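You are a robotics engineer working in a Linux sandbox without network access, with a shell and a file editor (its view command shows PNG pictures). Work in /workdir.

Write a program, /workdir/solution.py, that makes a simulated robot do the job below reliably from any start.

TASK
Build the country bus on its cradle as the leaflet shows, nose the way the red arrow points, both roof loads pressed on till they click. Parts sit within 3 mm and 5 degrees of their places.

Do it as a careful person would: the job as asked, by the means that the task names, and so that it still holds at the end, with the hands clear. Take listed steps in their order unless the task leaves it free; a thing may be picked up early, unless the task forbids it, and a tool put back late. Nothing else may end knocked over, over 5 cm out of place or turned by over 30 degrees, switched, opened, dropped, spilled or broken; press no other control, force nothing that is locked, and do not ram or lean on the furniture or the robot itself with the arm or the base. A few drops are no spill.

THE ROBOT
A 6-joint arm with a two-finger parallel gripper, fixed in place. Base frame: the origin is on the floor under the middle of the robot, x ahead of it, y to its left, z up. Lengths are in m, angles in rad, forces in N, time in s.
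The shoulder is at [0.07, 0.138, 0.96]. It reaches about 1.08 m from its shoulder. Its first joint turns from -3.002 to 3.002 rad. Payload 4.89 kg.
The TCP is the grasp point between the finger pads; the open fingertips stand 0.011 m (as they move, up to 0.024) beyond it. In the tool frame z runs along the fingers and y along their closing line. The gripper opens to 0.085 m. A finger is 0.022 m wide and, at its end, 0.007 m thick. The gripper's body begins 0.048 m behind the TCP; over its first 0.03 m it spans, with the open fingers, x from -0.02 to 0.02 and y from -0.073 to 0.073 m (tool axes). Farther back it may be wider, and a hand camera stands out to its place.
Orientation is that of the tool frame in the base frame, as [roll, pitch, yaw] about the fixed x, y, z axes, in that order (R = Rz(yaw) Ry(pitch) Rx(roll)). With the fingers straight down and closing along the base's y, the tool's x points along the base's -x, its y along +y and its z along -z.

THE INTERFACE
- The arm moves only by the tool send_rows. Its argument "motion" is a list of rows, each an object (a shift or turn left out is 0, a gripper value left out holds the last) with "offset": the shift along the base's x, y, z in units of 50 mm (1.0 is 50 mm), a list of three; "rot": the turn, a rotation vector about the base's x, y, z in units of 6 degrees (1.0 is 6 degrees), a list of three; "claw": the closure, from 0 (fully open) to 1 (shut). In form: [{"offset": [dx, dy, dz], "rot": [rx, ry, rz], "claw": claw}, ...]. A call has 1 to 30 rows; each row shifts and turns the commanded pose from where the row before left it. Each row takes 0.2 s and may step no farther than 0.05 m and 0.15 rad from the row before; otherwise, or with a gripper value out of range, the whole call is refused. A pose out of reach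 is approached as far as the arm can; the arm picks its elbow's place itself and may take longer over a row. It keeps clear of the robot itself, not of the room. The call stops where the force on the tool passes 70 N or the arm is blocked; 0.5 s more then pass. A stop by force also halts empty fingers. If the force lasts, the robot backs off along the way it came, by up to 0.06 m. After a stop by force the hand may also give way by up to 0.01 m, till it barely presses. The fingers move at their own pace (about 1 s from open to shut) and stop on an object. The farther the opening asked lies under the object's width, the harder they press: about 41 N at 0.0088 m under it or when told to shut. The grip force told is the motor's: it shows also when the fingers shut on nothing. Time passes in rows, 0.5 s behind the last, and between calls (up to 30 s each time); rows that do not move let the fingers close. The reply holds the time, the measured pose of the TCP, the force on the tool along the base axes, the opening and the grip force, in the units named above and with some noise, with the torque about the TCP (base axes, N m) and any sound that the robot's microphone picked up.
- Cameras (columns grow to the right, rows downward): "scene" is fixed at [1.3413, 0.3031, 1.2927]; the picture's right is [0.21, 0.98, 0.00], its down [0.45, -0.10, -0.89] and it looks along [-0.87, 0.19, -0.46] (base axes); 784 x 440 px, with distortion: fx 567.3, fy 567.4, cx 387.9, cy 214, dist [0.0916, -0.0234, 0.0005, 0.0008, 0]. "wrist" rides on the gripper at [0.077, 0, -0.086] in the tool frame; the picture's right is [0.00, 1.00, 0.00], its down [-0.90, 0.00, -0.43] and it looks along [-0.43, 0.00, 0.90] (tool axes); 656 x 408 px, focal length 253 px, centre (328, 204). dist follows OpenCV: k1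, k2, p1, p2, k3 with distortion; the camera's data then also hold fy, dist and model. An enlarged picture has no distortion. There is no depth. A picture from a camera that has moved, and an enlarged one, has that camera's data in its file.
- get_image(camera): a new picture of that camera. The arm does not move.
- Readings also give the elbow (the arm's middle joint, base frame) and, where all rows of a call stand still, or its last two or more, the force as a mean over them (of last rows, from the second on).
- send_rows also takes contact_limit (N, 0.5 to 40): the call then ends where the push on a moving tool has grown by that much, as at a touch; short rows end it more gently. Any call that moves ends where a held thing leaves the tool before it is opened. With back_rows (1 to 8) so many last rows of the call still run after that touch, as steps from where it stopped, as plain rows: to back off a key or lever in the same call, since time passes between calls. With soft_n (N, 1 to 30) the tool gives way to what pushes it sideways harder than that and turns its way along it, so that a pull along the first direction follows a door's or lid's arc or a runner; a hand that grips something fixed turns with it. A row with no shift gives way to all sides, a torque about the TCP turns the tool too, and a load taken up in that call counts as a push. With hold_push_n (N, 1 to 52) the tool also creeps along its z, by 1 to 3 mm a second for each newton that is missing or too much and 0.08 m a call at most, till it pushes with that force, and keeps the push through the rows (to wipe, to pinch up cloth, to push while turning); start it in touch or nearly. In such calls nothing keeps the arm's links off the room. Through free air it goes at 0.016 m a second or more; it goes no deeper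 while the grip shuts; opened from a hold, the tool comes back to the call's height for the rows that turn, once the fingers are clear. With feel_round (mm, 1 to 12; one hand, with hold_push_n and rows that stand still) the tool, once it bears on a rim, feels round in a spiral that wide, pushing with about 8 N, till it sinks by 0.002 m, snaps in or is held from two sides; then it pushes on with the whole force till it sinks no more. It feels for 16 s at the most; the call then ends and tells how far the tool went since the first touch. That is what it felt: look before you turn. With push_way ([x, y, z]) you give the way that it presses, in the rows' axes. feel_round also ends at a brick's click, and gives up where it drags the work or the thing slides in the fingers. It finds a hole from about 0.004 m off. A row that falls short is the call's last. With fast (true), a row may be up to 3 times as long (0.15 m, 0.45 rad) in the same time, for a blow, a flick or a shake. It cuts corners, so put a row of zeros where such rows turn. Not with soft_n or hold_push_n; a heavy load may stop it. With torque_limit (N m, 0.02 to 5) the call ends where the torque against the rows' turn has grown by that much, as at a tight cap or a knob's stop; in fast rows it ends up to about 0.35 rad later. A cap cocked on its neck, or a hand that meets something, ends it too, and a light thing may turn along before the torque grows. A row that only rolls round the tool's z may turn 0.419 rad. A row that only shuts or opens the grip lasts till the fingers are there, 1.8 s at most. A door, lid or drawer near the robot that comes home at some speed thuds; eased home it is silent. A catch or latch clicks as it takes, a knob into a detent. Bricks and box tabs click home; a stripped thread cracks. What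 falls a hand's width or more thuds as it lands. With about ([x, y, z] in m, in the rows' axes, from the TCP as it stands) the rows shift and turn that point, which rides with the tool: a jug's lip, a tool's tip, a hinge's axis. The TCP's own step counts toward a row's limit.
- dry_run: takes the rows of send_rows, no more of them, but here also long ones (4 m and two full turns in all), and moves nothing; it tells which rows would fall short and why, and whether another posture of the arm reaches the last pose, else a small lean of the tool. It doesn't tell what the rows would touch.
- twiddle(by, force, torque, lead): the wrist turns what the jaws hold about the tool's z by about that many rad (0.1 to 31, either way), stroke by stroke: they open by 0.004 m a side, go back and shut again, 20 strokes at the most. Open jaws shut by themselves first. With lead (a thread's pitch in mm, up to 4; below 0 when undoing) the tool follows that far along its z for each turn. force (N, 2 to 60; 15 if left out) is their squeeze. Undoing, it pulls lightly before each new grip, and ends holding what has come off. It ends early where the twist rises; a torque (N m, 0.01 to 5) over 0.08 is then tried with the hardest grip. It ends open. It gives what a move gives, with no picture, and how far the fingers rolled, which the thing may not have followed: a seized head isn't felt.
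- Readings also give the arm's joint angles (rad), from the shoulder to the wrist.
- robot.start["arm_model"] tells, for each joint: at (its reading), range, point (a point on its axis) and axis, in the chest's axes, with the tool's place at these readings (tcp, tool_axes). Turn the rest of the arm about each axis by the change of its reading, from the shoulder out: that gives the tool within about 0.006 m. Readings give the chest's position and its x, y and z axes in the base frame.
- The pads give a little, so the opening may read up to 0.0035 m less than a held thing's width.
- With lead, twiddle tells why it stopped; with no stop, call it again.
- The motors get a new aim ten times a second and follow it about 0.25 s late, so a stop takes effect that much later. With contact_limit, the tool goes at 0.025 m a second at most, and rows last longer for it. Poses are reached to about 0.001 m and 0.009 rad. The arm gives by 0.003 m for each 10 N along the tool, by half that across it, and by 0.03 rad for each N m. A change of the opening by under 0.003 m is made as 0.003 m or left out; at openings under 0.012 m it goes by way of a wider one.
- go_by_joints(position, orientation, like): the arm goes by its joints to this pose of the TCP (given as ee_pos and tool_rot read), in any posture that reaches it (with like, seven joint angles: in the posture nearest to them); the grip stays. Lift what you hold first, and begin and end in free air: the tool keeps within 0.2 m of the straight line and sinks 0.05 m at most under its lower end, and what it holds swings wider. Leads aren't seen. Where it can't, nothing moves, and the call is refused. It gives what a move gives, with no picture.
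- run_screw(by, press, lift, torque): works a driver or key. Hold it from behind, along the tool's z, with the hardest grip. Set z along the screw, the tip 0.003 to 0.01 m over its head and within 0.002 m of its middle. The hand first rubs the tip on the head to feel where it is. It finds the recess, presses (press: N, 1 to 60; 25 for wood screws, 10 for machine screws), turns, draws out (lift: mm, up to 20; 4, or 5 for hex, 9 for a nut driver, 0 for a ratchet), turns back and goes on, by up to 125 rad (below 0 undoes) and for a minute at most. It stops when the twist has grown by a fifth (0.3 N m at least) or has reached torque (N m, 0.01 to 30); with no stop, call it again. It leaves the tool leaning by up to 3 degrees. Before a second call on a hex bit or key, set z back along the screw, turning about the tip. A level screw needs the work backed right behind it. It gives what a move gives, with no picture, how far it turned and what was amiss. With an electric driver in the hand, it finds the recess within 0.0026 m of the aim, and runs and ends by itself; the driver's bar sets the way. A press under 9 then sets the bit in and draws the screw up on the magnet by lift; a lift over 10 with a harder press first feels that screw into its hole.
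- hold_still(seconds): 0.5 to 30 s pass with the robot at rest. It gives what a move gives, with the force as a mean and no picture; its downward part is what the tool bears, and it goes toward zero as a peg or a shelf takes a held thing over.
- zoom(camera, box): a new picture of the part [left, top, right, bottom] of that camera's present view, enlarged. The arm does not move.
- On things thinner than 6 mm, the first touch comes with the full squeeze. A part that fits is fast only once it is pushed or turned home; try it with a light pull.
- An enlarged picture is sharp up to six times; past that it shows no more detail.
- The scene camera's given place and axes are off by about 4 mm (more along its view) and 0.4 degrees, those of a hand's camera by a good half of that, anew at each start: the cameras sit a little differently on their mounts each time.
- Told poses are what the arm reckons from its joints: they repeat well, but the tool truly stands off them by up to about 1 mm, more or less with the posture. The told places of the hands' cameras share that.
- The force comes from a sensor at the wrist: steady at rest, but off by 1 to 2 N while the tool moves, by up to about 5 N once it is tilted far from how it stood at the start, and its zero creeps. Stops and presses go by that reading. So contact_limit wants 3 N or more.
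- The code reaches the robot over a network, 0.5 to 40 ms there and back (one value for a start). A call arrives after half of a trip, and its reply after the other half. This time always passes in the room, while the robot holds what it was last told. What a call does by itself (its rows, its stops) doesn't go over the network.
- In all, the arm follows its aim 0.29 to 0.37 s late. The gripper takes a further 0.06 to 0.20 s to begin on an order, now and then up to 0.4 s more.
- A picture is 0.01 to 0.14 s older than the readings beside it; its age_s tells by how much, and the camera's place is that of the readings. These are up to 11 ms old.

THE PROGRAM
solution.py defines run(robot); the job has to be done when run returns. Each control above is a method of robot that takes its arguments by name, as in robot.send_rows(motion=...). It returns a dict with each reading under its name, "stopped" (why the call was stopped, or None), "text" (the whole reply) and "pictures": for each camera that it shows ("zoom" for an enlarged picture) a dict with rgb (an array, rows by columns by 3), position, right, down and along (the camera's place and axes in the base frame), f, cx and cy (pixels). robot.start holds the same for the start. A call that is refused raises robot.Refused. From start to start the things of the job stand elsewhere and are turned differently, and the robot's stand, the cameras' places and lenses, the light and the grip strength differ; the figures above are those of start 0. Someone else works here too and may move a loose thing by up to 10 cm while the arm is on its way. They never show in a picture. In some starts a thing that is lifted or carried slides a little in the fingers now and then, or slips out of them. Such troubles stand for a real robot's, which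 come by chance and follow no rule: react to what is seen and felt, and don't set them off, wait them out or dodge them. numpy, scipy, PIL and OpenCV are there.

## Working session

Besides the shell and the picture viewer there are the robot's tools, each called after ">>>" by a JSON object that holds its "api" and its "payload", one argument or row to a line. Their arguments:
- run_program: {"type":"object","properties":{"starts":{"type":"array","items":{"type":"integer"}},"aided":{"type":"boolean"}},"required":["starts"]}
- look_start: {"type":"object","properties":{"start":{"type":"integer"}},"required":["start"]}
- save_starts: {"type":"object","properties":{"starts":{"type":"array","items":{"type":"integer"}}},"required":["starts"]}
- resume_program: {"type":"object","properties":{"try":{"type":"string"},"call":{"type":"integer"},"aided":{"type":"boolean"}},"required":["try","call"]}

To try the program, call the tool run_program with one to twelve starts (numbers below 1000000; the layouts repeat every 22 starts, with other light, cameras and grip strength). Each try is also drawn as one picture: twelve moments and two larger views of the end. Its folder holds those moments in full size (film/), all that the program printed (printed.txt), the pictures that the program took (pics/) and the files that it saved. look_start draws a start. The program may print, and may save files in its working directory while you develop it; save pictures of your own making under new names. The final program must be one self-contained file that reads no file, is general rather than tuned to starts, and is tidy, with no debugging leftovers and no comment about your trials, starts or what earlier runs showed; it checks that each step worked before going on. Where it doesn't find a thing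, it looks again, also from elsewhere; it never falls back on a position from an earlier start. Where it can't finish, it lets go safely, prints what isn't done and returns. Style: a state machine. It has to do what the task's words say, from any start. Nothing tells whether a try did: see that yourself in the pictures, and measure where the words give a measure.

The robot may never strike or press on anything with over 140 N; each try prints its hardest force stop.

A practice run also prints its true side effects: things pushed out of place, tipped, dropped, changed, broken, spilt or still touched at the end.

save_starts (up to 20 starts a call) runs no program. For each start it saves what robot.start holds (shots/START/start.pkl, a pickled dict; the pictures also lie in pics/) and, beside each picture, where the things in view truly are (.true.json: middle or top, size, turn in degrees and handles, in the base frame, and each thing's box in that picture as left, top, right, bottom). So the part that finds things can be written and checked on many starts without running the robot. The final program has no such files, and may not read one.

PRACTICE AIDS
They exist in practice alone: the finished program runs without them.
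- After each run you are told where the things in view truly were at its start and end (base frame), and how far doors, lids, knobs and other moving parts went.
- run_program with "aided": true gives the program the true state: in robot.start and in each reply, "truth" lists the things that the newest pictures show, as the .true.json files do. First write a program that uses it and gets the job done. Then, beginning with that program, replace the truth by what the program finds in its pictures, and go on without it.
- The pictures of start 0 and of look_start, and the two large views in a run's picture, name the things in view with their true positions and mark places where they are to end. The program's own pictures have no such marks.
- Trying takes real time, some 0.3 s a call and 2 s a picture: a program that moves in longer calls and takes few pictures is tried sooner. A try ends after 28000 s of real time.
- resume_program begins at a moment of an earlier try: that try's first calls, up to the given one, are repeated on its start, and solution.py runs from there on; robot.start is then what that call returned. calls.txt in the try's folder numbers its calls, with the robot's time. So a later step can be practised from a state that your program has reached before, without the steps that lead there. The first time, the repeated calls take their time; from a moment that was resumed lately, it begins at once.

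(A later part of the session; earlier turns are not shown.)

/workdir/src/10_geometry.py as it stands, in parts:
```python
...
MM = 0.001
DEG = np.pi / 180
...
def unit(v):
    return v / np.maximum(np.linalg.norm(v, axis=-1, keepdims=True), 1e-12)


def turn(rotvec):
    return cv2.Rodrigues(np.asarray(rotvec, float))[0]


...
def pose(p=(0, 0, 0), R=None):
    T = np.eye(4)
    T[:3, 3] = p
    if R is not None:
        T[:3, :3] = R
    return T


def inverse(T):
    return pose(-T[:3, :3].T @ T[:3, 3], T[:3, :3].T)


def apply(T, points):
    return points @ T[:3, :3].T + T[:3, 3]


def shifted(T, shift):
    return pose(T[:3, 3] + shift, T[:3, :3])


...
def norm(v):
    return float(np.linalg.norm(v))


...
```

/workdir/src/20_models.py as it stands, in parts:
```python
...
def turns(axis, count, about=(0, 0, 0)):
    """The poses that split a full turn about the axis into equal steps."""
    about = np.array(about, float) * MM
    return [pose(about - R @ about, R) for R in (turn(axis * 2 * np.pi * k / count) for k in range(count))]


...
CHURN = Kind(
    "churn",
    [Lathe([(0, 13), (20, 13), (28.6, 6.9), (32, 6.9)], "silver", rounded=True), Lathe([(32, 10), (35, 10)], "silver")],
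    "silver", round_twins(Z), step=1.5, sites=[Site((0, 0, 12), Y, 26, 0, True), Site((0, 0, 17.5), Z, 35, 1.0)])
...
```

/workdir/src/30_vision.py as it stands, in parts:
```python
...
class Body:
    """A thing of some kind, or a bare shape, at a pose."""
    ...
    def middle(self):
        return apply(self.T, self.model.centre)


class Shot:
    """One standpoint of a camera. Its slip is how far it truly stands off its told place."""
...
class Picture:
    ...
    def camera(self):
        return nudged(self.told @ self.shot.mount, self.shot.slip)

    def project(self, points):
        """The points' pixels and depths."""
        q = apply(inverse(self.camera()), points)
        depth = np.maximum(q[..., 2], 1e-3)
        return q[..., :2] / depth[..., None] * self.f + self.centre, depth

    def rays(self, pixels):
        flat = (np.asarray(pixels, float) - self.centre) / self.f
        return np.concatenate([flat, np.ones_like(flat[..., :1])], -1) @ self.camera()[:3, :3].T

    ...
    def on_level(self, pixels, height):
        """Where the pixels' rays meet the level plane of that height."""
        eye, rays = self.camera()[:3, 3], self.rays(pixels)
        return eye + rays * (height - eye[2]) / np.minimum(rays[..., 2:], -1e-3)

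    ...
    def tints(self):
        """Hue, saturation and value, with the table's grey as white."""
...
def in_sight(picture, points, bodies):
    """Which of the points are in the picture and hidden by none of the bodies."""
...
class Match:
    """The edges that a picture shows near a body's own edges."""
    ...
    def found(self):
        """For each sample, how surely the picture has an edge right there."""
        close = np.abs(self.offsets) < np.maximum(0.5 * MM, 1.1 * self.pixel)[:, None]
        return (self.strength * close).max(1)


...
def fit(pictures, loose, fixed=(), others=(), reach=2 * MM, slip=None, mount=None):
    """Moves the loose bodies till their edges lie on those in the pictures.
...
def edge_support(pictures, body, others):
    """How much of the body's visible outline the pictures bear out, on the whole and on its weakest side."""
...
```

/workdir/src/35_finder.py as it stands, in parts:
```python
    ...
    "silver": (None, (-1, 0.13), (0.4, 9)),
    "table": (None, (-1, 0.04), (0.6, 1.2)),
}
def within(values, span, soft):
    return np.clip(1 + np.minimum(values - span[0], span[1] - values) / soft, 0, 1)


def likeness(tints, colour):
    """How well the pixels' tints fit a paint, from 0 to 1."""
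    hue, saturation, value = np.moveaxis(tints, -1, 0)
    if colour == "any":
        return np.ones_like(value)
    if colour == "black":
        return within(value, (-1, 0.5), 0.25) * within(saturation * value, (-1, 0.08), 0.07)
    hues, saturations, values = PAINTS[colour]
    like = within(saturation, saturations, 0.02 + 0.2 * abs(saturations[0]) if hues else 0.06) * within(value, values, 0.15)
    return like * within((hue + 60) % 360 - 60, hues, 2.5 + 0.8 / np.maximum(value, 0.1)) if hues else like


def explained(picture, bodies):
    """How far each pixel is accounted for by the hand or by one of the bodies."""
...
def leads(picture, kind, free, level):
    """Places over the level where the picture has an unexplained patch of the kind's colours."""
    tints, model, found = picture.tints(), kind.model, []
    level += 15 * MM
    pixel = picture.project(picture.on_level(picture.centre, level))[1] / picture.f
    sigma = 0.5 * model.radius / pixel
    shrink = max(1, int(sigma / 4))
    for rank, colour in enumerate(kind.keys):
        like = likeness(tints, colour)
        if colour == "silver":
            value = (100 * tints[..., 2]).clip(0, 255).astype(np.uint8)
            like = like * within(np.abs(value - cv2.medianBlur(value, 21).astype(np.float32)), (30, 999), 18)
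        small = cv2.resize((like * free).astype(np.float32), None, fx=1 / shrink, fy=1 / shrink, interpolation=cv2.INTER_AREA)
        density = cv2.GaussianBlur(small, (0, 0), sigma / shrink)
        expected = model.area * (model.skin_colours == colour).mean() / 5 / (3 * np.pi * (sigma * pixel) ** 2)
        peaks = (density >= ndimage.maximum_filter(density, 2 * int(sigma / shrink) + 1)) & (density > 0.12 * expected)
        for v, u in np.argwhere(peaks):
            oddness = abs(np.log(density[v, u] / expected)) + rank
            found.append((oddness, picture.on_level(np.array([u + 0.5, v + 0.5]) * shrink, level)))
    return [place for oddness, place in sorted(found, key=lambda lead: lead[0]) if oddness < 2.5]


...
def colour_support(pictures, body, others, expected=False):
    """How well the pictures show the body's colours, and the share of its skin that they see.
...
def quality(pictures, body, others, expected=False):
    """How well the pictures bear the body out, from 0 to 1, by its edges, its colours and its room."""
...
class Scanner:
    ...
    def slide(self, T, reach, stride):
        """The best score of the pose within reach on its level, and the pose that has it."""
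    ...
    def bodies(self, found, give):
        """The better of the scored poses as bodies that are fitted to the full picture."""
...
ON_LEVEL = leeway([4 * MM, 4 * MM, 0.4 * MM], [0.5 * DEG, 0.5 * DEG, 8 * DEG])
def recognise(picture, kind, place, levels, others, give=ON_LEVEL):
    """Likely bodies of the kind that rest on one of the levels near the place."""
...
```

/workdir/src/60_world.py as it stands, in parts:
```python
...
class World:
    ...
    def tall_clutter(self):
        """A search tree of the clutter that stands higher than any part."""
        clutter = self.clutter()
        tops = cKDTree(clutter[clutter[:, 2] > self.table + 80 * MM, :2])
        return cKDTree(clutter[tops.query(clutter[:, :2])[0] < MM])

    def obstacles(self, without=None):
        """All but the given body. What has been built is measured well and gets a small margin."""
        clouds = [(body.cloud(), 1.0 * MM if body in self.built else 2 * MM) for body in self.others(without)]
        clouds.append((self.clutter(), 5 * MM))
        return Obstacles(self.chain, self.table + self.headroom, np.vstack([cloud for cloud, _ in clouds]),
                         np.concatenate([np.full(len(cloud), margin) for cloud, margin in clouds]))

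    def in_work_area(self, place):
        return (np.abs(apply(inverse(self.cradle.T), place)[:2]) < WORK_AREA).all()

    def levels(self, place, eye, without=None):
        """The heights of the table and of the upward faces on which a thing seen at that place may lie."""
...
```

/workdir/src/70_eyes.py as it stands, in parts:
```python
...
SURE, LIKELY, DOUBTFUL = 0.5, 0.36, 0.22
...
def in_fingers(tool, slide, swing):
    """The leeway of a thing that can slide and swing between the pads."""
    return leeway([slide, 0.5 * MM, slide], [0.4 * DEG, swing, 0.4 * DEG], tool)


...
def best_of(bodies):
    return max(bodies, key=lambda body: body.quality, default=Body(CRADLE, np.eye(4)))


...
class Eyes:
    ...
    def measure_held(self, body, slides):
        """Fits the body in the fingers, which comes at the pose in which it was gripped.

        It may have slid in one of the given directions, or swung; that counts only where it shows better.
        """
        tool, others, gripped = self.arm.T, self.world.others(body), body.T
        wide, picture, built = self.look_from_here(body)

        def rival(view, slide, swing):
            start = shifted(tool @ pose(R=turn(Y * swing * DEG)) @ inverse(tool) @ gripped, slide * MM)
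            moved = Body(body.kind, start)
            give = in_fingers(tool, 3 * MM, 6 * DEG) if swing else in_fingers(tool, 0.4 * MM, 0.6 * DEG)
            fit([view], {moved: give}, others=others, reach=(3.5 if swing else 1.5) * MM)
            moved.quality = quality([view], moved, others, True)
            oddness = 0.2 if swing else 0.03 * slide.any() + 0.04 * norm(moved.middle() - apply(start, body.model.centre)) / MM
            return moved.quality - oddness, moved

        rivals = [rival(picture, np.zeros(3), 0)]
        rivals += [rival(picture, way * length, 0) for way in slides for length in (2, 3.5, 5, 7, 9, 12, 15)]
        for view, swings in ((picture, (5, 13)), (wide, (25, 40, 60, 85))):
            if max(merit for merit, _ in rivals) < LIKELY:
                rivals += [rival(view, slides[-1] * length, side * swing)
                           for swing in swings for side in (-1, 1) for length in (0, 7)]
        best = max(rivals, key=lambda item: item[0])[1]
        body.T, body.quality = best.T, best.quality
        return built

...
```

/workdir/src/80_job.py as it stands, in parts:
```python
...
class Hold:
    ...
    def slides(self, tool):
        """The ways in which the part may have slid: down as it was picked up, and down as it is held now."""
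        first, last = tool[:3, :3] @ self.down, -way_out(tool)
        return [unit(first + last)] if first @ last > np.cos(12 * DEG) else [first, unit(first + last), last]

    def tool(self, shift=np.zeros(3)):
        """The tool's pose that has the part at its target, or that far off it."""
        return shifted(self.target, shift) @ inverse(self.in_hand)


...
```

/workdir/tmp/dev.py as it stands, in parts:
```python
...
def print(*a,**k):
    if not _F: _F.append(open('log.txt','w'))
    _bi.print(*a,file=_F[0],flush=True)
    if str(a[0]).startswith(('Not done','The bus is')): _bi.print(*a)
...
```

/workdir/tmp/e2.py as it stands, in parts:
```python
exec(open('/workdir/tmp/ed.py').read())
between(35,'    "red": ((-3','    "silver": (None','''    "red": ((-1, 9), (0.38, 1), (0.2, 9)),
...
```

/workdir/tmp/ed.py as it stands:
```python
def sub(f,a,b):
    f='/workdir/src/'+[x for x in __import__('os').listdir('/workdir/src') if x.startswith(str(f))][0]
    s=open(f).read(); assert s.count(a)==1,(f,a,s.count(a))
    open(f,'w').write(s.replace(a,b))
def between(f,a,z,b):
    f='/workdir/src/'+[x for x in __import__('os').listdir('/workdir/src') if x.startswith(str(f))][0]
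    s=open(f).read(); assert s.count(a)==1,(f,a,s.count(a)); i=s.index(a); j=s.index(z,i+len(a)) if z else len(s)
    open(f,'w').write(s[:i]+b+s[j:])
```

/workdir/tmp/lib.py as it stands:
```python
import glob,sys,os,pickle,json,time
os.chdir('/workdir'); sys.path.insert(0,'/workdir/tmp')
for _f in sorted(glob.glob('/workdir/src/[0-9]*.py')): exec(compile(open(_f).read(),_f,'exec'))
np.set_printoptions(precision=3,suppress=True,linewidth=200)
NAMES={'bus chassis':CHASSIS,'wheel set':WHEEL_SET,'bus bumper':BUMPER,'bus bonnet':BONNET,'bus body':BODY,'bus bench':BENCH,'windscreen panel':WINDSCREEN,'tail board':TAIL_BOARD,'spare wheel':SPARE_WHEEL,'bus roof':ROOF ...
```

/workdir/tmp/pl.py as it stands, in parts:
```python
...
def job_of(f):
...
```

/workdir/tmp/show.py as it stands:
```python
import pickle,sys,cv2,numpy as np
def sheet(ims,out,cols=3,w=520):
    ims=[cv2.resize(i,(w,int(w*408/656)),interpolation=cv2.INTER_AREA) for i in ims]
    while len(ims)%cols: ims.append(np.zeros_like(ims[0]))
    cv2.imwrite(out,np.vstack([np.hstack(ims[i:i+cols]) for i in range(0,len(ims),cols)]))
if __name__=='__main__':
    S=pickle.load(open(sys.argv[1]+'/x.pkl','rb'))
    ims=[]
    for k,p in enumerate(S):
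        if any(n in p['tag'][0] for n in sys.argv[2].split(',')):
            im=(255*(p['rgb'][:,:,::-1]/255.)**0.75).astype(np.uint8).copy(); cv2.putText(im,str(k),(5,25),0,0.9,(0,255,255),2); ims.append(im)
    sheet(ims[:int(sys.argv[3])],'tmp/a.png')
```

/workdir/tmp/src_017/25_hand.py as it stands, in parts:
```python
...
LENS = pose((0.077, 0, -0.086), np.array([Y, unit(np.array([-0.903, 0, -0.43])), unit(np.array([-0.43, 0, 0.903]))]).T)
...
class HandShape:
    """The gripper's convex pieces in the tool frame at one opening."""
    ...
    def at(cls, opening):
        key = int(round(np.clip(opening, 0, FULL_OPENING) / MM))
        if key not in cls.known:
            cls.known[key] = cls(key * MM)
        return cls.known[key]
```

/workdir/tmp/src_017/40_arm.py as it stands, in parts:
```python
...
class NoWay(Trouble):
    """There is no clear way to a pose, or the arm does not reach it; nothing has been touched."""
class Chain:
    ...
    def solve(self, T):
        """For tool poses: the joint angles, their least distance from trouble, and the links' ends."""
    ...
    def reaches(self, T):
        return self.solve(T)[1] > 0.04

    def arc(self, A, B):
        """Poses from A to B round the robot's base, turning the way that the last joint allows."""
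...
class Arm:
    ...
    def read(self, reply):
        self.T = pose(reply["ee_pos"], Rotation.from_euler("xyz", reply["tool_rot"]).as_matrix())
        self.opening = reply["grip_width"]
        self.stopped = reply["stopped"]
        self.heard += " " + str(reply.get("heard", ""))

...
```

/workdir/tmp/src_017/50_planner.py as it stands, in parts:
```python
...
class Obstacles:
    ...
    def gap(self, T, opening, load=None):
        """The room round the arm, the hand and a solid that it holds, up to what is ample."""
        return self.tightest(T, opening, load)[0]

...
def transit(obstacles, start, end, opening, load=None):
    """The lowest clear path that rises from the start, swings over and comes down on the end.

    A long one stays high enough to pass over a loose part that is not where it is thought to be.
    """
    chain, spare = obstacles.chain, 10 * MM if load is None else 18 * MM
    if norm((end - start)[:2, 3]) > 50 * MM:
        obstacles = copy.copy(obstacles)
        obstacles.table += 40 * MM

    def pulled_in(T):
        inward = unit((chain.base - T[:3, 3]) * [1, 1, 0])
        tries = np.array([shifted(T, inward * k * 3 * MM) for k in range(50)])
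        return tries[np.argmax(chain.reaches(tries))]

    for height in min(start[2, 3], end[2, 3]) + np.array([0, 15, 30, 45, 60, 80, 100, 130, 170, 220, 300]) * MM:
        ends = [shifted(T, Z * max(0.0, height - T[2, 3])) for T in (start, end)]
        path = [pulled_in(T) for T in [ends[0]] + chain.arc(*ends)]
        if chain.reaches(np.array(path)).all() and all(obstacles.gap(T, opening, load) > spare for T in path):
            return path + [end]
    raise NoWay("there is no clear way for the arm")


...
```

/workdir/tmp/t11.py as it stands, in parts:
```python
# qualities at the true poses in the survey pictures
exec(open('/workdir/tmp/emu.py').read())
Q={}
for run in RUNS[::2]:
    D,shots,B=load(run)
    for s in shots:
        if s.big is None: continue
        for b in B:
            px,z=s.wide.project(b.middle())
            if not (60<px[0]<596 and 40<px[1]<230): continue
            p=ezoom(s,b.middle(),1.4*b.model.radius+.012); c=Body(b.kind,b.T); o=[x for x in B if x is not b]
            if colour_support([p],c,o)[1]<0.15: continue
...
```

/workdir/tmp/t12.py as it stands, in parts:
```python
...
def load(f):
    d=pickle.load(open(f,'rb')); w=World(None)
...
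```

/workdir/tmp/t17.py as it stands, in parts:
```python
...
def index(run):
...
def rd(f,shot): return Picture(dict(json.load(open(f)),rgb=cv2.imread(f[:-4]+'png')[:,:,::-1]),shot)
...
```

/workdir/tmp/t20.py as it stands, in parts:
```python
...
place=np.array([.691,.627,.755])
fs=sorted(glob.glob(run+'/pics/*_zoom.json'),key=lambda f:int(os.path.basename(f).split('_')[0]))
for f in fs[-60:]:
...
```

```bash
cd /workdir && grep -A40 "920.0 #614. *stop" runs/018_start114/log.txt | cut -c1-170; echo; grep -B8 -A22 "insert TROUBLE the churn" runs/018_start117/log.txt | cut -c1-170;  ls runs/018_start114/ov | tail -16 | tr '\n' ' '; cat tmp/sh.py
```

```text
[ 920.0 #614]    stop: injected: the held thing left the tool None F [-2.   0.  -0.5] w 0.0164 
[ 920.0 #614] carry TROUBLE the arm stopped: injected: the held thing left the tool
carry: the arm stopped: injected: the held thing left the tool
[ 920.0 #614]   forget churn [473.94 591.03 936.24]
[ 921.8 #615] recover churn -> find cpu 0.0 
[ 935.3 #625]   inspect churn False q 0.25 [258.63 890.22 752.27] up [ 1. -0.  0.] cpu 1.5
[ 950.4 #635]   track_down churn False lacks False cpu 7.4
[ 959.7 #641]   inspect churn False q 0.51 [381.14 721.28 899.23] up [ 0.73 -0.   -0.68] cpu 1.4
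[ 959.7 #641]   forget churn [381.14 721.28 899.23]
[ 978.2 #659]   inspect churn False q 0.38 [257.54 886.52 760.89] up [ 0.7  -0.07  0.71] cpu 1.5
[ 987.4 #665]   inspect churn False q 0.27 [336.41 695.09 920.09] up [ 1.  0. -0.] cpu 2.0
[1001.4 #677]   inspect churn False q 0.23 [321.83 873.09 762.85] up [-0.53  0.09  0.84] cpu 1.4
[1009.8 #683]   inspect churn False q 0.23 [251.17 889.05 752.27] up [ 1.  0. -0.] cpu 1.4
[1019.4 #689]   inspect churn False q 0.23 [465.48 882.44 760.76] up [0.   0.39 0.92] cpu 1.4
[1023.8 #692]   track_down churn False lacks False cpu 14.0
[1023.8 #692] find churn -> find cpu 22.8 
[1033.4 #698]   inspect churn True q 0.69 [473.19 586.98 752.1 ] up [1. 0. 0.] cpu 1.0
[1033.4 #698] plan churn -> pick cpu 3.9 w26 c0.1+0.0+0.0 lean 0>0 open 40 seat=False
[1051.3 #704] pick churn -> carry cpu 0.2 opening 23.9 of 26.0
[1057.1 #707]   held q 0.55 [-0.41  0.57 -0.17 -0.   -0.09 -0.08] slip [-0.18 -0.41 -0.52] cpu 0.3
[1059.3 #710]   held q 0.70 [-0.46  0.44 -0.15 -0.   -0.06 -0.05] slip [-0.06 -0.29 -0.44] cpu 0.3
[1061.3 #711] insert churn -> release cpu 0.0 [-0.31  0.02 -0.42  0.12  0.34  0.2 ]
[1064.3 #713] release churn -> find cpu 0.0 
[1071.1 #719]   inspect churn True q 0.68 [468.18 498.26 751.91] up [1.   0.   0.03] cpu 0.9
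[1071.1 #719] plan churn -> pick cpu 2.5 w26 c1.0+1.9+1.1 lean 48>40 open 40 seat=True
[1085.9 #725] pick churn -> carry cpu 0.1 opening 23.9 of 26.0
[1092.0 #728]   held q 0.79 [-0.27 -0.32  1.63 -0.02  0.22  0.01] slip [-0.   -0.23 -0.23] cpu 0.7
[1094.7 #731]   held q 0.71 [ 0.75 -0.46  0.99 -0.04  0.52  0.03] slip [-0.02 -0.2  -0.26] cpu 0.8
[1097.7 #732]    stop: row 8: touch 5.0 F [-2.1  1.2  1.2] w 0.0239 
[1097.7 #732] insert churn -> release cpu 0.0 [ 0.45 -0.13  0.69  0.31 -0.19  0.04]
[1101.3 #736] verify churn -> press cpu 0.4 [ 0.85 -0.17  0.89 -0.07  0.07 -0.  ] q 0.68
[1110.3 #740]    stop: row 12: touch 15 F [-0.8 -0.2  3.5] w 0.0 ['heard: snap']
[1112.0 #741] press churn -> verify cpu 0.0 
[1112.0 #743] verify churn -> accept cpu 0.5 [ 0.86 -0.57  0.58  0.11  0.09 -0.  ] q 0.61
The churn is in place.
[1112.0 #743] find churn -> snug cpu 0.0 
[1123.4 #747]    stop: row 13: touch 4.0 F [ 1.1 -1.6  0.3] w 0.0 
[1125.3 #748] snug churn -> review cpu 0.1 (False, array([-7.2 , -0.03,  0.09]))
[1137.8 #757]   review wheel set [-0.75 -0.39 -0.71 -0.54  0.    0.4 ] q 0.42
[1137.8 #757]   review wheel set [-0.36 -0.13 -0.56 -0.46  0.    0.31] q 0.44
[1137.8 #757]   review bumper [ 0.17 -0.47 -0.09 -1.34  1.47 -0.56] q 0.48

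The sack is in place.
[ 892.4 #610]   inspect churn True q 0.66 [555.94 626.42 751.39] up [ 1. -0.  0.] cpu 0.4
[ 892.4 #610] plan churn -> pick cpu 1.5 w26 c0.9+0.7+3.0 lean 20>70 open 40 seat=True
[ 907.9 #617] pick churn -> carry cpu 0.2 opening 26.1 of 26.0
[ 913.3 #620]   held q 0.46 [-1.29  0.37  3.27  0.   -0.02 -0.01] slip [-0.21 -0.01 -0.15] cpu 0.7
[ 916.0 #623]   held q 0.42 [-1.13  0.03  3.39  0.01  0.1  -0.02] slip [-0.15 -0.03 -0.27] cpu 0.7
[ 918.1 #624]    stop: row 4: touch 5.0 F [ 3.   7.4 -2.2] w 0.0241 
[ 919.5 #625]    stop: row 4: touch 10.0 F [ 2.7  7.3 -1.5] w 0.0241 
[ 920.8 #626] insert TROUBLE the churn does not go in
insert: the churn does not go in
[ 922.5 #627] recover churn -> carry cpu 0.0 
[ 924.2 #630]   held q 0.76 [ 1.41  0.22 -6.46  0.09  2.36 -0.23] slip [-0.17 -0.04 -0.22] cpu 0.8
[ 926.6 #633]   held q 0.77 [ 1.38  0.28 -6.5   0.1   2.4  -0.26] slip [-0.2  -0.01 -0.23] cpu 0.8
[ 929.4 #636]   held q 0.34 [ 3.3   0.11  1.   -0.   -0.01  0.  ] slip [-0.23 -0.01 -0.29] cpu 1.2
[ 932.1 #639]   held q 0.69 [ 1.32  0.14 -6.58  0.06  2.16 -0.21] slip [-0.23 -0.03 -0.24] cpu 0.9
[ 934.6 #642]   held q 0.72 [ 1.35  0.1  -6.7   0.09  3.43 -0.2 ] slip [-0.26 -0.   -0.34] cpu 0.9
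[ 937.8 #643]    stop: row 8: touch 5.0 F [ 3.2  8.2 -2.6] w 0.0241 ['heard: snap']
[ 937.8 #643] insert churn -> release cpu 0.0 [ 0.19  0.48  0.33 -0.02  0.01 -0.18]
[ 941.2 #647] verify churn -> accept cpu 0.3 [0.04 0.26 0.08 0.03 0.04 0.  ] q 0.74
The churn is in place.
[ 941.2 #647] find churn -> review cpu 0.0 
[ 951.3 #656]   review wheel set [-0.01 -1.02 -0.87 -0.54  0.    0.32] q 0.45
[ 951.3 #656]   review wheel set [ 0.04  0.01 -0.53 -0.39  0.    0.61] q 0.41
[ 951.3 #656]   review bumper [ 1.58 -0.31 -0.2  -1.32  1.31 -0.15] q 0.42
[ 951.3 #656]   review bonnet [ 0.33  0.05 -0.25 -0.02  0.29  0.15] q 0.66
[ 951.3 #656]   review body [ 1.13  0.22  0.46  0.42 -0.01 -0.98] q 0.42
[ 951.3 #656]   review bench [ 0.22  0.3  -0.87 -1.83 -0.63  1.92] q 0.32
[ 951.3 #656]   review bench [ 0.32 -0.74 -0.83 -1.84  0.35  0.25] q 0.28
[ 951.3 #656]   review bench [ 1.43 -1.22 -0.93 -1.89 -0.05 -0.11] q 0.32
[ 951.3 #656]   review tail board [ 1.33  1.1   0.03  0.12 -0.81  0.15] q 0.38
[ 951.3 #656]   review windscreen [ 0.9  -0.57 -0.24  0.19 -0.07 -0.98] q 0.52
0641_insp_churn.jpg 0659_insp_churn.jpg 0665_insp_churn.jpg 0677_insp_churn.jpg 0683_insp_churn.jpg 0689_insp_churn.jpg 0698_insp_churn.jpg 0707_held_churn.jpg 0710_held_churn.jpg 0719_insp_churn.jpg 0728_held_churn.jpg 0731_held_churn.jpg 0736_ver_churn.jpg 0743_ver_churn.jpg 0757_review.jpg 0760_insp_bench.jpg import sys,cv2,glob
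sys.path.insert(0,'/workdir/tmp')
from show import sheet
d=sys.argv[1]; ims=[]
for n in sys.argv[2].split(','):
    f=sorted(glob.glob(f'{d}/ov/{int(n):04d}_*'))[0]; im=cv2.imread(f); cv2.putText(im,n,(5,25),0,0.9,(0,255,255),2); ims.append(im)
sheet(ims,'/workdir/tmp/a.png',int(sys.argv[3]) if len(sys.argv)>3 else 3,int(sys.argv[4]) if len(sys.argv)>4 else 520)
```

```bash
cd /workdir && python3 tmp/sh.py runs/018_start117 610,620,623,630,636,642 3 500 && cp tmp/a.png tmp/b.png && python3 tmp/sh.py runs/018_start114 625,641,659,665,677,698 3 420
```

```text
(no output)
```

View /workdir/tmp/b.png

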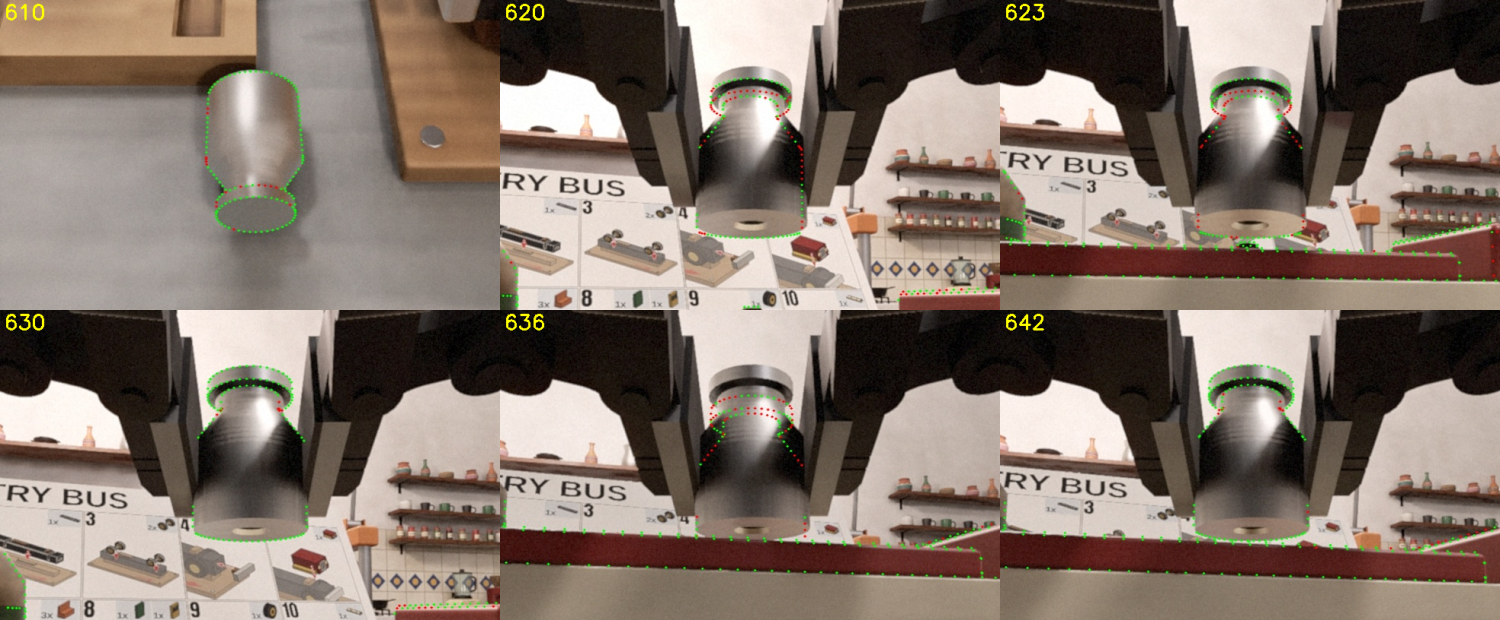

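View /workdir/tmp/a.png

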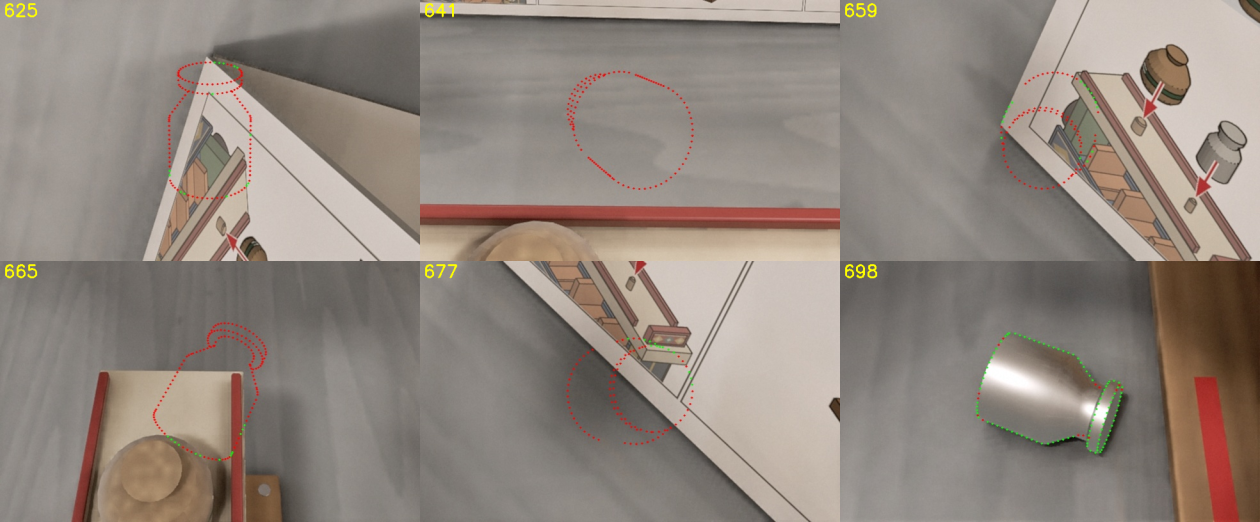

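```bash
cd /workdir && export OMP_NUM_THREADS=1 && cat > tmp/t22.py <<'EOF'
exec(open('/workdir/tmp/pl.py').read())
exec(open('/workdir/tmp/t17.py').read().split("if __name__")[0].split('\n',1)[1])
from show import sheet
run='runs/018_start114'; f=sorted(glob.glob(run+'/snap/0698_plan.pkl'))[0]; j=job_of(f); w=j.world; d=pickle.load(open(f,'rb'))
true=j.body; w.bodies.remove(true); fs,P=index(run); ims=[]
calls=[l.split() for l in open(run+'/calls.txt')]
print([ (os.path.basename(f)[:4]) for f in fs[-45:]])
for f in fs[-40:-12]:
    p=rd(f,Shot(d['mount'])); T=p.told@inverse(LENS); p.shot.hand=[Body(HandShape.at(.0164),T)]
    if not in_sight(p,true.middle()[None]+15*MM*Z,w.bodies)[0]: continue
    L=leads(p,CHURN,1-explained(p,w.bodies),w.table); eye=p.camera()[:3,3]; tall=w.tall_clutter(); kind=CHURN
    L2=[place for place in L if w.in_work_area(place) and norm(place - eye) < 1.6 * (eye[2] - w.table) and in_sight(p, place + 0.7 * kind.model.radius * np.array([X, Y, -X, -Y]), ()).sum() > 2 and tall.query(np.linspace(eye, place, 60))[0].min() > 13 * MM]
    print(os.path.basename(f),len(L),len(L2),[k for k,x in enumerate(L) if norm(x-true.middle())<.025],[k for k,x in enumerate(L2) if norm(x-true.middle())<.025],norm(eye-true.middle()))
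    im=p.rgb[:,:,::-1].copy()
    for x in L2: cv2.circle(im,tuple(p.project(x)[0].astype(int)),9,(0,0,255),1)
    cv2.circle(im,tuple(p.project(true.middle())[0].astype(int)),20,(0,255,0),1); ims.append(im[::-1,::-1].copy())
sheet(ims[:4],'tmp/a.png',2,656)
EOF
python3 tmp/t22.py
```

```text
['626_', '629_', '636_', '640_', '645_', '652_', '655_', '658_', '668_', '672_', '675_', '678_', '684_', '688_', '691_', '694_', '700_', '707_', '710_', '713_', '716_', '719_', '725_', '728_', '731_', '734_', '737_', '740_', '743_', '747_', '750_', '753_', '759_', '762_', '768_', '771_', '774_', '781_', '784_', '789_', '796_', '804_', '807_', '810_', '814_']
658_wrist.json 3 0 [] [] 0.23440802952263834
668_wrist.json 8 2 [2] [1] 0.28717469236350146
678_wrist.json 19 5 [2] [0] 0.28711204362791476
684_wrist.json 18 5 [4] [0] 0.28895361777763345
688_wrist.json 47 8 [14] [3] 0.3852240142813172
700_wrist.json 49 14 [7, 27, 42] [4, 9] 0.3299316259992377
743_wrist.json 36 6 [0] [0] 0.28742485969893206
747_wrist.json 10 3 [2, 4] [0, 1] 0.18747998167105442
750_wrist.json 19 1 [0] [0] 0.23445773996542663
753_wrist.json 3 0 [] [] 0.18269848273858555
759_wrist.json 2 0 [] [] 0.17079921695941602
```

View /workdir/tmp/a.png

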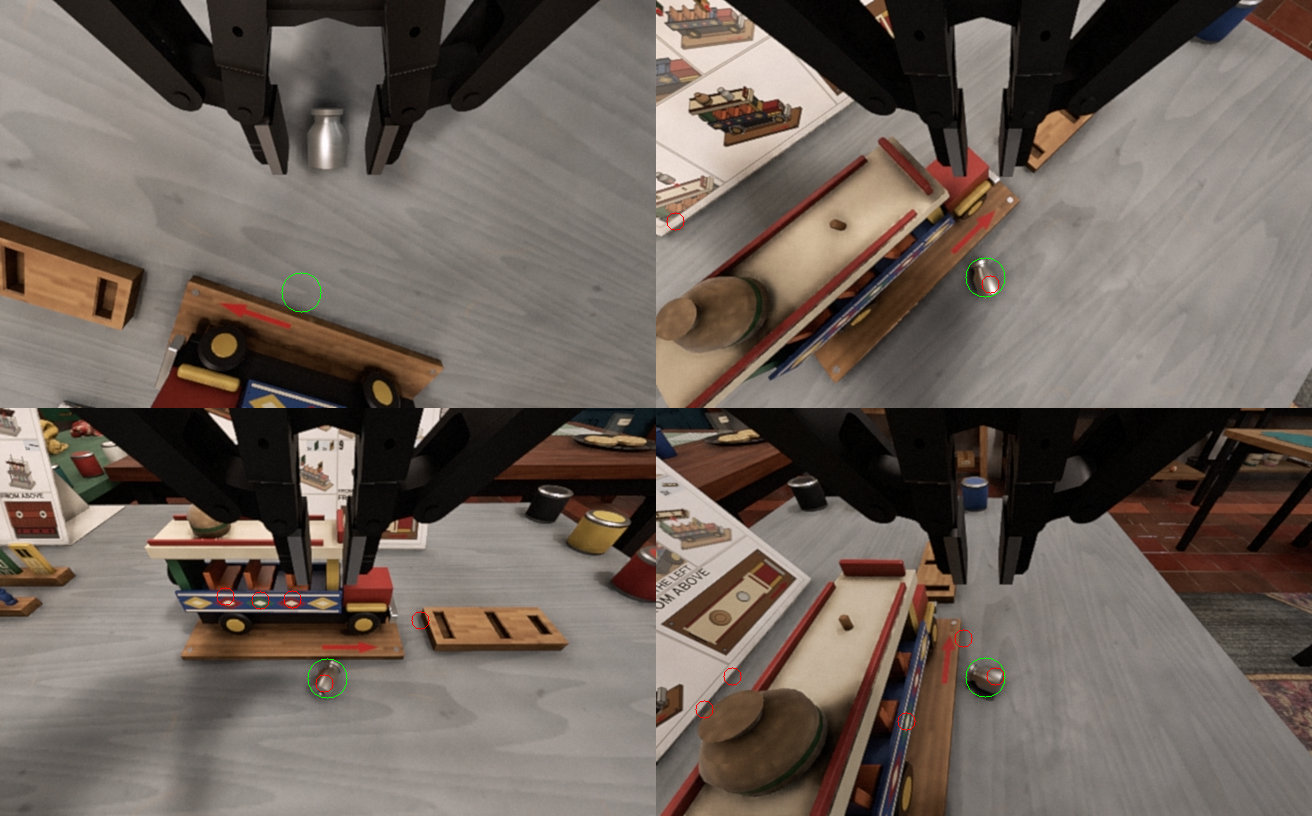

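```bash
cd /workdir && export OMP_NUM_THREADS=1 && cat >> tmp/pl.py <<'EOF'
def rd(f,shot): return Picture(dict(json.load(open(f)),rgb=cv2.imread(f[:-4]+'png')[:,:,::-1]),shot)
def num(f): return int(os.path.basename(f).split('_')[0])
def zoom_of(run,n,mount,opening=.02):
    ws=sorted([g for g in glob.glob(run+'/pics/*_wrist.json') if num(g)<=n],key=num)[-1]
    w=rd(ws,Shot(mount)); w.shot.hand=[Body(HandShape.at(opening),w.told@inverse(LENS))]
    p=rd(glob.glob(f'{run}/pics/{n:03d}_zoom.json')[0],w.shot); c=[w.project(p.camera()[:3,3]+p.rays(x))[0] for x in (np.zeros(2),p.size)]
    l,t,r,b=np.round(np.r_[c[0],c[1]]).astype(int).clip(0)
    p.grey=w.grey*p.rgb.mean((0,1))/w.rgb[t:b,l:r].mean((0,1)); return w,p
def overlay(pic,bodies,others=(),flip=True):
    im=(255*(pic.rgb[:,:,::-1]/255.)**0.75).astype(np.uint8).copy()
    for b in bodies:
        m=Match(pic,b,others,MM)
        if not m.count: continue
        for u,f in zip(pic.project(m.points)[0]-0.5,m.found()): cv2.circle(im,tuple(int(round(a*8)) for a in u),9,(0,255,0) if f>0.4 else (0,0,255),-1,cv2.LINE_AA,3)
    return im[::-1,::-1].copy() if flip else im
from show import sheet
EOF
cat > tmp/t23.py <<'EOF'
exec(open('/workdir/tmp/pl.py').read())
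run='runs/018_start114'; f=run+'/snap/0698_plan.pkl'; j=job_of(f); w=j.world; d=pickle.load(open(f,'rb'))
true=j.body; w.bodies.remove(true); ims=[]
for f in sorted(glob.glob(run+'/pics/*_zoom.json'),key=num):
    n=num(f)
    if not 668<n<745: continue
    wide,p=zoom_of(run,n,d['mount'],.0164); u=p.project(true.middle())[0]
    if norm(u-p.size/2)>110: continue
    place=p.on_level(p.size/2,w.table+.015); lv=w.levels(place,p.camera()[:3,3])
    R=recognise(p,CHURN,place,lv,w.bodies); b=best_of(R); t=Body(CHURN,true.T); fit([p],{t:ON_LEVEL},others=w.bodies)
    print(n,np.round(lv,3),[round(x.quality,2) for x in R],b.middle(),'true q',quality([p],t,w.bodies),colour_support([p],t,w.bodies),edge_support([p],t,w.bodies))
    ims+=[overlay(p,[b] if R else []),overlay(p,[t])]
sheet(ims[:12],'tmp/a.png',4,380)
EOF
python3 tmp/t23.py
```

```text
670 [0.74] [np.float64(0.16), np.float64(0.08), np.float64(0.11), np.float64(0.11)] [0.484 0.583 0.752] true q 0.40350476500151783 (0.6211264816084546, np.float64(0.20535909557878262)) 0.6496338136422896
679 [0.74] [np.float64(0.11)] [0.472 0.573 0.752] true q 0.40995948713870395 (0.6257449570448186, np.float64(0.226075200059329)) 0.6551542805471476
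685 [0.74] [np.float64(0.1), np.float64(0.15), np.float64(0.1), np.float64(0.09)] [0.489 0.584 0.752] true q 0.3392102672021817 (0.4921256657700298, np.float64(0.19722455648626852)) 0.6892757090232611
744 [0.74] [np.float64(0.65), np.float64(0.2), np.float64(0.22)] [0.473 0.587 0.752] true q 0.6474428123031069 (0.8872035213961373, np.float64(0.2301151262709645)) 0.7297568107983455
```

View /workdir/tmp/a.png

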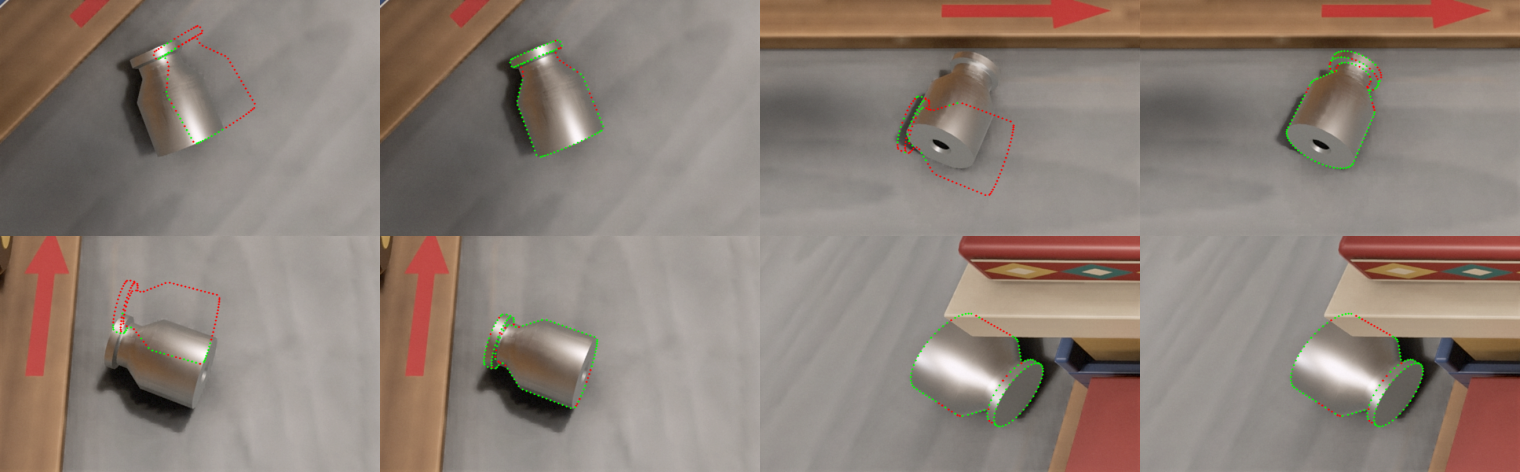

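```bash
cd /workdir && export OMP_NUM_THREADS=1 && python3 tmp/t17.py && cat > tmp/t24.py <<'EOF'
exec(open('/workdir/tmp/lib.py').read())
out=pickle.load(open('tmp/tints.pkl','rb'))
for name in ('churn','bumper','wheel set'):
    S=[o for o in out if o[3]=='silver' and o[2]==name and o[4]]
    t=np.vstack([o[5] for o in S]); h=(t[:,0]+60)%360-60
    print(name,len(S),'like',np.percentile([likeness(o[5],'silver').mean() for o in S],[0,10,50]).round(2),'s',np.percentile(t[:,1],[10,50,75,90,97]).round(2),'v',np.percentile(t[:,2],[3,10,50,90]).round(2))
    m=(t[:,1]>.13)&(t[:,2]>.4); print('   tinted',m.mean().round(2),'h',np.percentile(h[m],[5,20,50,80,95]).round(0),'s',np.percentile(t[m,1],[50,75,90]).round(2),'v',np.percentile(t[m,2],[10,50,90]).round(2))
EOF
python3 tmp/t24.py; cat tmp/t1.py
```

```text
churn 13 like [0.74 0.81 0.93] s [0.01 0.07 0.1  0.14 0.19] v [0.31 0.48 0.76 1.35]
   tinted 0.1 h [22. 25. 28. 30. 33.] s [0.16 0.18 0.22] v [0.55 0.73 0.93]
bumper 38 like [0.54 0.68 0.96] s [0.02 0.07 0.11 0.14 0.28] v [0.42 0.5  0.92 1.31]
   tinted 0.12 h [21. 24. 26. 28. 30.] s [0.2  0.28 0.4 ] v [0.47 0.78 1.06]
wheel set 43 like [0.47 0.71 0.84] s [0.02 0.06 0.1  0.27 0.49] v [0.36 0.46 0.73 1.23]
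   tinted 0.15 h [25. 29. 34. 37. 38.] s [0.27 0.39 0.52] v [0.44 0.56 0.79]
exec(open('/workdir/tmp/emu.py').read())
import collections
R=collections.defaultdict(list); bad=[]
for run in RUNS[int(sys.argv[1])::int(sys.argv[2])]:
    D,shots,B=load(run); cr=B[-1]
    for s in shots[1::2]:
        free=1-explained(s.wide,[cr])
        for k in KIT+[RACK]:
            L=[p for p in leads(s.wide,k,free,0.74+k.model.centre[2]*.8) if (abs(apply(inverse(cr.T),p)[:2])<[.6,.4]).all()]
            for b in B:
                if b.kind is not k: continue
                px=s.wide.project(b.middle())[0]
                if not(90<px[0]<566 and 15<px[1]<215): continue
                d=[norm((p-b.middle())[:2]) for p in L]
                if not d or min(d)>8*MM+.35*k.model.radius+10*MM: R[k.name].append(('nolead',run[-3:],round(min(d+[9])*1e3))); continue
                i=int(np.argmin(d)); z=ezoom(s,L[i],k.model.radius*1.35+12*MM); t0=time.time()
                r=sorted(recognise(z,k,L[i],0.74+(.006 if k is WINDSCREEN else 0),[cr]),key=lambda a:-a[0]); dt=time.time()-t0
                if not r: R[k.name].append(('none',run[-3:])); continue
                e=apart(k,r[0][2].T,b.T); ok=e[0]<3*MM and e[1]<7*DEG
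                R[k.name].append((ok,i,len(L),round(d[i]*1e3),r[0][0],dt,quality([z],b,[cr])))
                if not ok: print(run,k.name,'err',round(e[0]*1e3),round(e[1]/DEG),'lead',round(d[i]*1e3),[(round(q,2),round(sc*1e6),round(apart(k,x.T,b.T)[1]/DEG)) for q,sc,x in r],'true q',round(quality([z],b,[cr]),2)); bad.append(overlay(z.pictures[0],[r[0][2]]))
for n,l in R.items():
    g=np.array([a for a in l if len(a)==7],float)
    print(f'{n:12} n={len(l)} ok={int(g[:,0].sum())} rank max {g[:,1].max():.0f} leads {g[:,2].mean():.1f} d {g[:,3].mean():.0f}/{g[:,3].max():.0f} q {np.percentile(g[g[:,0]>0,4],[0,20,50])} t {g[:,5].mean():.2f}',[a for a in l if len(a)<7])
if bad: sheet(bad[:24],'tmp/a.png',6,260)
```

```bash
cd /workdir && export OMP_NUM_THREADS=1 && cat > tmp/e3.py <<'EOF'
exec(open('/workdir/tmp/ed.py').read())
sub(35,'''    "table": (None''','''    "mirrored wood": ((18, 38), (0.05, 0.25), (0.4, 1.15)),
    "table": (None''')
sub(35,'''    return like * within((hue + 60) % 360 - 60, hues, 2.5 + 0.8 / np.maximum(value, 0.1)) if hues else like
''','''    if colour == "silver":
        return np.maximum(like, 0.85 * likeness(tints, "mirrored wood"))
    return like * within((hue + 60) % 360 - 60, hues, 2.5 + 0.8 / np.maximum(value, 0.1)) if hues else like
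''')
between(50,'    def pulled_in(T):','    raise NoWay("there is no clear way for the arm")','''    def within_reach(T):
        outward = unit((T[:3, 3] - chain.base) * [1, 1, 0])
        tries = np.array([shifted(T, outward * k * 3 * MM) for k in sorted(range(-50, 25), key=abs)])
        return tries[np.argmax(chain.reaches(tries))]

    least_slack = min(0.04, chain.solve(start)[1] - 0.02)
    for height in min(start[2, 3], end[2, 3]) + np.array([0, 15, 30, 45, 60, 80, 100, 130, 170, 220, 300]) * MM:
        ends = [shifted(T, Z * max(0.0, height - T[2, 3])) for T in (start, end)]
        path = [within_reach(T) for T in [ends[0]] + chain.arc(*ends)]
        if chain.solve(np.array(path))[1].min() > least_slack and all(obstacles.gap(T, opening, load) > spare for T in path):
            return path + [end]
''')
between(70,'        def rival(view, slide, swing):','        best = max(rivals, key=lambda item: item[0])[1]','''        def rival(view, slide, swing=0, loosely=False):
            start = shifted(tool @ pose(R=turn(Y * swing * DEG)) @ inverse(tool) @ gripped, slide * MM)
            moved = Body(body.kind, start)
            give = in_fingers(tool, 3 * MM, 6 * DEG) if loosely else in_fingers(tool, 0.4 * MM, 0.6 * DEG)
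            fit([view], {moved: give}, others=others, reach=(3.5 if loosely else 1.5) * MM)
            moved.quality = quality([view], moved, others, True)
            strayed = norm(moved.middle() - apply(start, body.model.centre))
            return moved.quality - (0.2 if loosely else 0.03 * slide.any() + 0.04 * strayed / MM), moved

        rivals = [rival(picture, np.zeros(3))]
        rivals += [rival(picture, way * length) for way in slides for length in (2, 3.5, 5, 7, 9, 12, 15)]
        if max(merit for merit, _ in rivals) < 0.6:
            rivals += [rival(picture, tool[:3, :3] @ T[:3, 0] * length, 0, True) for T in turns(Y, 8) for length in (4, 9)]
        for view, swings in ((picture, (5, 13)), (wide, (25, 40, 60, 85))):
            if max(merit for merit, _ in rivals) < LIKELY:
                rivals += [rival(view, slides[-1] * length, side * swing, True)
                           for swing in swings for side in (-1, 1) for length in (0, 7)]
''')
sub(70,'''It may have slid in one of the given directions, or swung; that counts only where it shows better.''',
 '''It may have slid in one of the given directions; any other shift or a swing has to show much better.''')
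EOF
python3 tmp/e3.py && python3 tmp/t23.py; python3 tmp/t11.py | grep -E "churn|bumper|wheel"; cat tmp/t12.py
```

```text
670 [0.74] [np.float64(0.48), np.float64(0.09), np.float64(0.16), np.float64(0.12)] [0.473 0.587 0.752] true q 0.4812463918549611 (0.7407964021404091, np.float64(0.20535909557878262)) 0.6496338136422896
679 [0.74] [np.float64(0.11), np.float64(0.28), np.float64(0.16), np.float64(0.16)] [0.472 0.588 0.752] true q 0.47729423155007455 (0.7285218851832358, np.float64(0.226075200059329)) 0.6551542805471476
685 [0.74] [np.float64(0.44), np.float64(0.18)] [0.473 0.587 0.752] true q 0.44145789126273516 (0.64046634094839, np.float64(0.19722455648626852)) 0.6892757090232611
744 [0.74] [np.float64(0.71), np.float64(0.22)] [0.473 0.587 0.752] true q 0.7127133837645301 (0.9766450593106899, np.float64(0.2301151262709645)) 0.7297568107983455
bumper       11 [0.39 0.56 0.57 0.61]
churn        12 [0.5  0.61 0.68 0.72]
spare wheel  10 [0.72 0.78 0.82 0.89]
wheel set    19 [0.51 0.66 0.7  0.72]
# replay held snapshots with the new measure_held; optional synthetic slides
exec(open('/workdir/tmp/lib.py').read())
KN={k.name:k for k in KIT+[CRADLE,RACK]}
class FA:
    def __init__(s,d):
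        s.T,s.opening,s.mount,s.p=d['T'],d['opening'],d['mount'],[dict(p,rgb=cv2.imdecode(p['rgb'],1)) for _,_,p in d['pics']]; s.kw=[k for _,k,_ in d['pics']]
    def picture(s): return Picture(s.p[0],Shot(s.mount,[Body(HandShape.at(s.opening),s.T)]))
    def enlarge(s,wide,pts,m):
        pic=Picture(s.p[1],wide.shot); l,t,r,b=np.round(s.kw[1]['box']).astype(int)
        pic.grey=wide.grey*pic.rgb.mean((0,1))/np.maximum(wide.rgb[t:b,l:r].mean((0,1)),1); return pic
def load(f):
    d=pickle.load(open(f,'rb')); w=World(None)
    w.bodies=[Body(KN[n],T) for n,T,q in d['bodies']]; w.built=[w.bodies[i] for i in d['built']]; w.cradle=w.bodies[0]
    return d,w,Eyes(FA(d),w),w.bodies[d['body']]
if __name__=='__main__':
  rows=[]
  fs=sorted(glob.glob('runs/015_start10*/snap/*_held.pkl'))[int(sys.argv[1])::int(sys.argv[2])]
  for f in fs:
    out=''
    for s in (0,3,6):
        d,w,e,b=load(f); T=d['T']; dn=-way_out(T); true=T@d['ih']; b.T=shifted(true,-dn*s*MM)
        e.measure_held(b,[dn]); x=difference(inverse(T)@b.T,d['ih']); mid=(apply(inverse(T)@b.T,b.model.centre)-apply(d['ih'],b.model.centre))/MM
        out+=f' | q{b.quality:.2f} {mid[0]:5.1f} {mid[1]:4.1f} {mid[2]:5.1f} r{x[4]/DEG:5.1f}'
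    print(f[12:17],f[-13:-9],f'{d["kind"]:11s} w{d["opening"]*1e3:2.0f}',out,flush=True)
```

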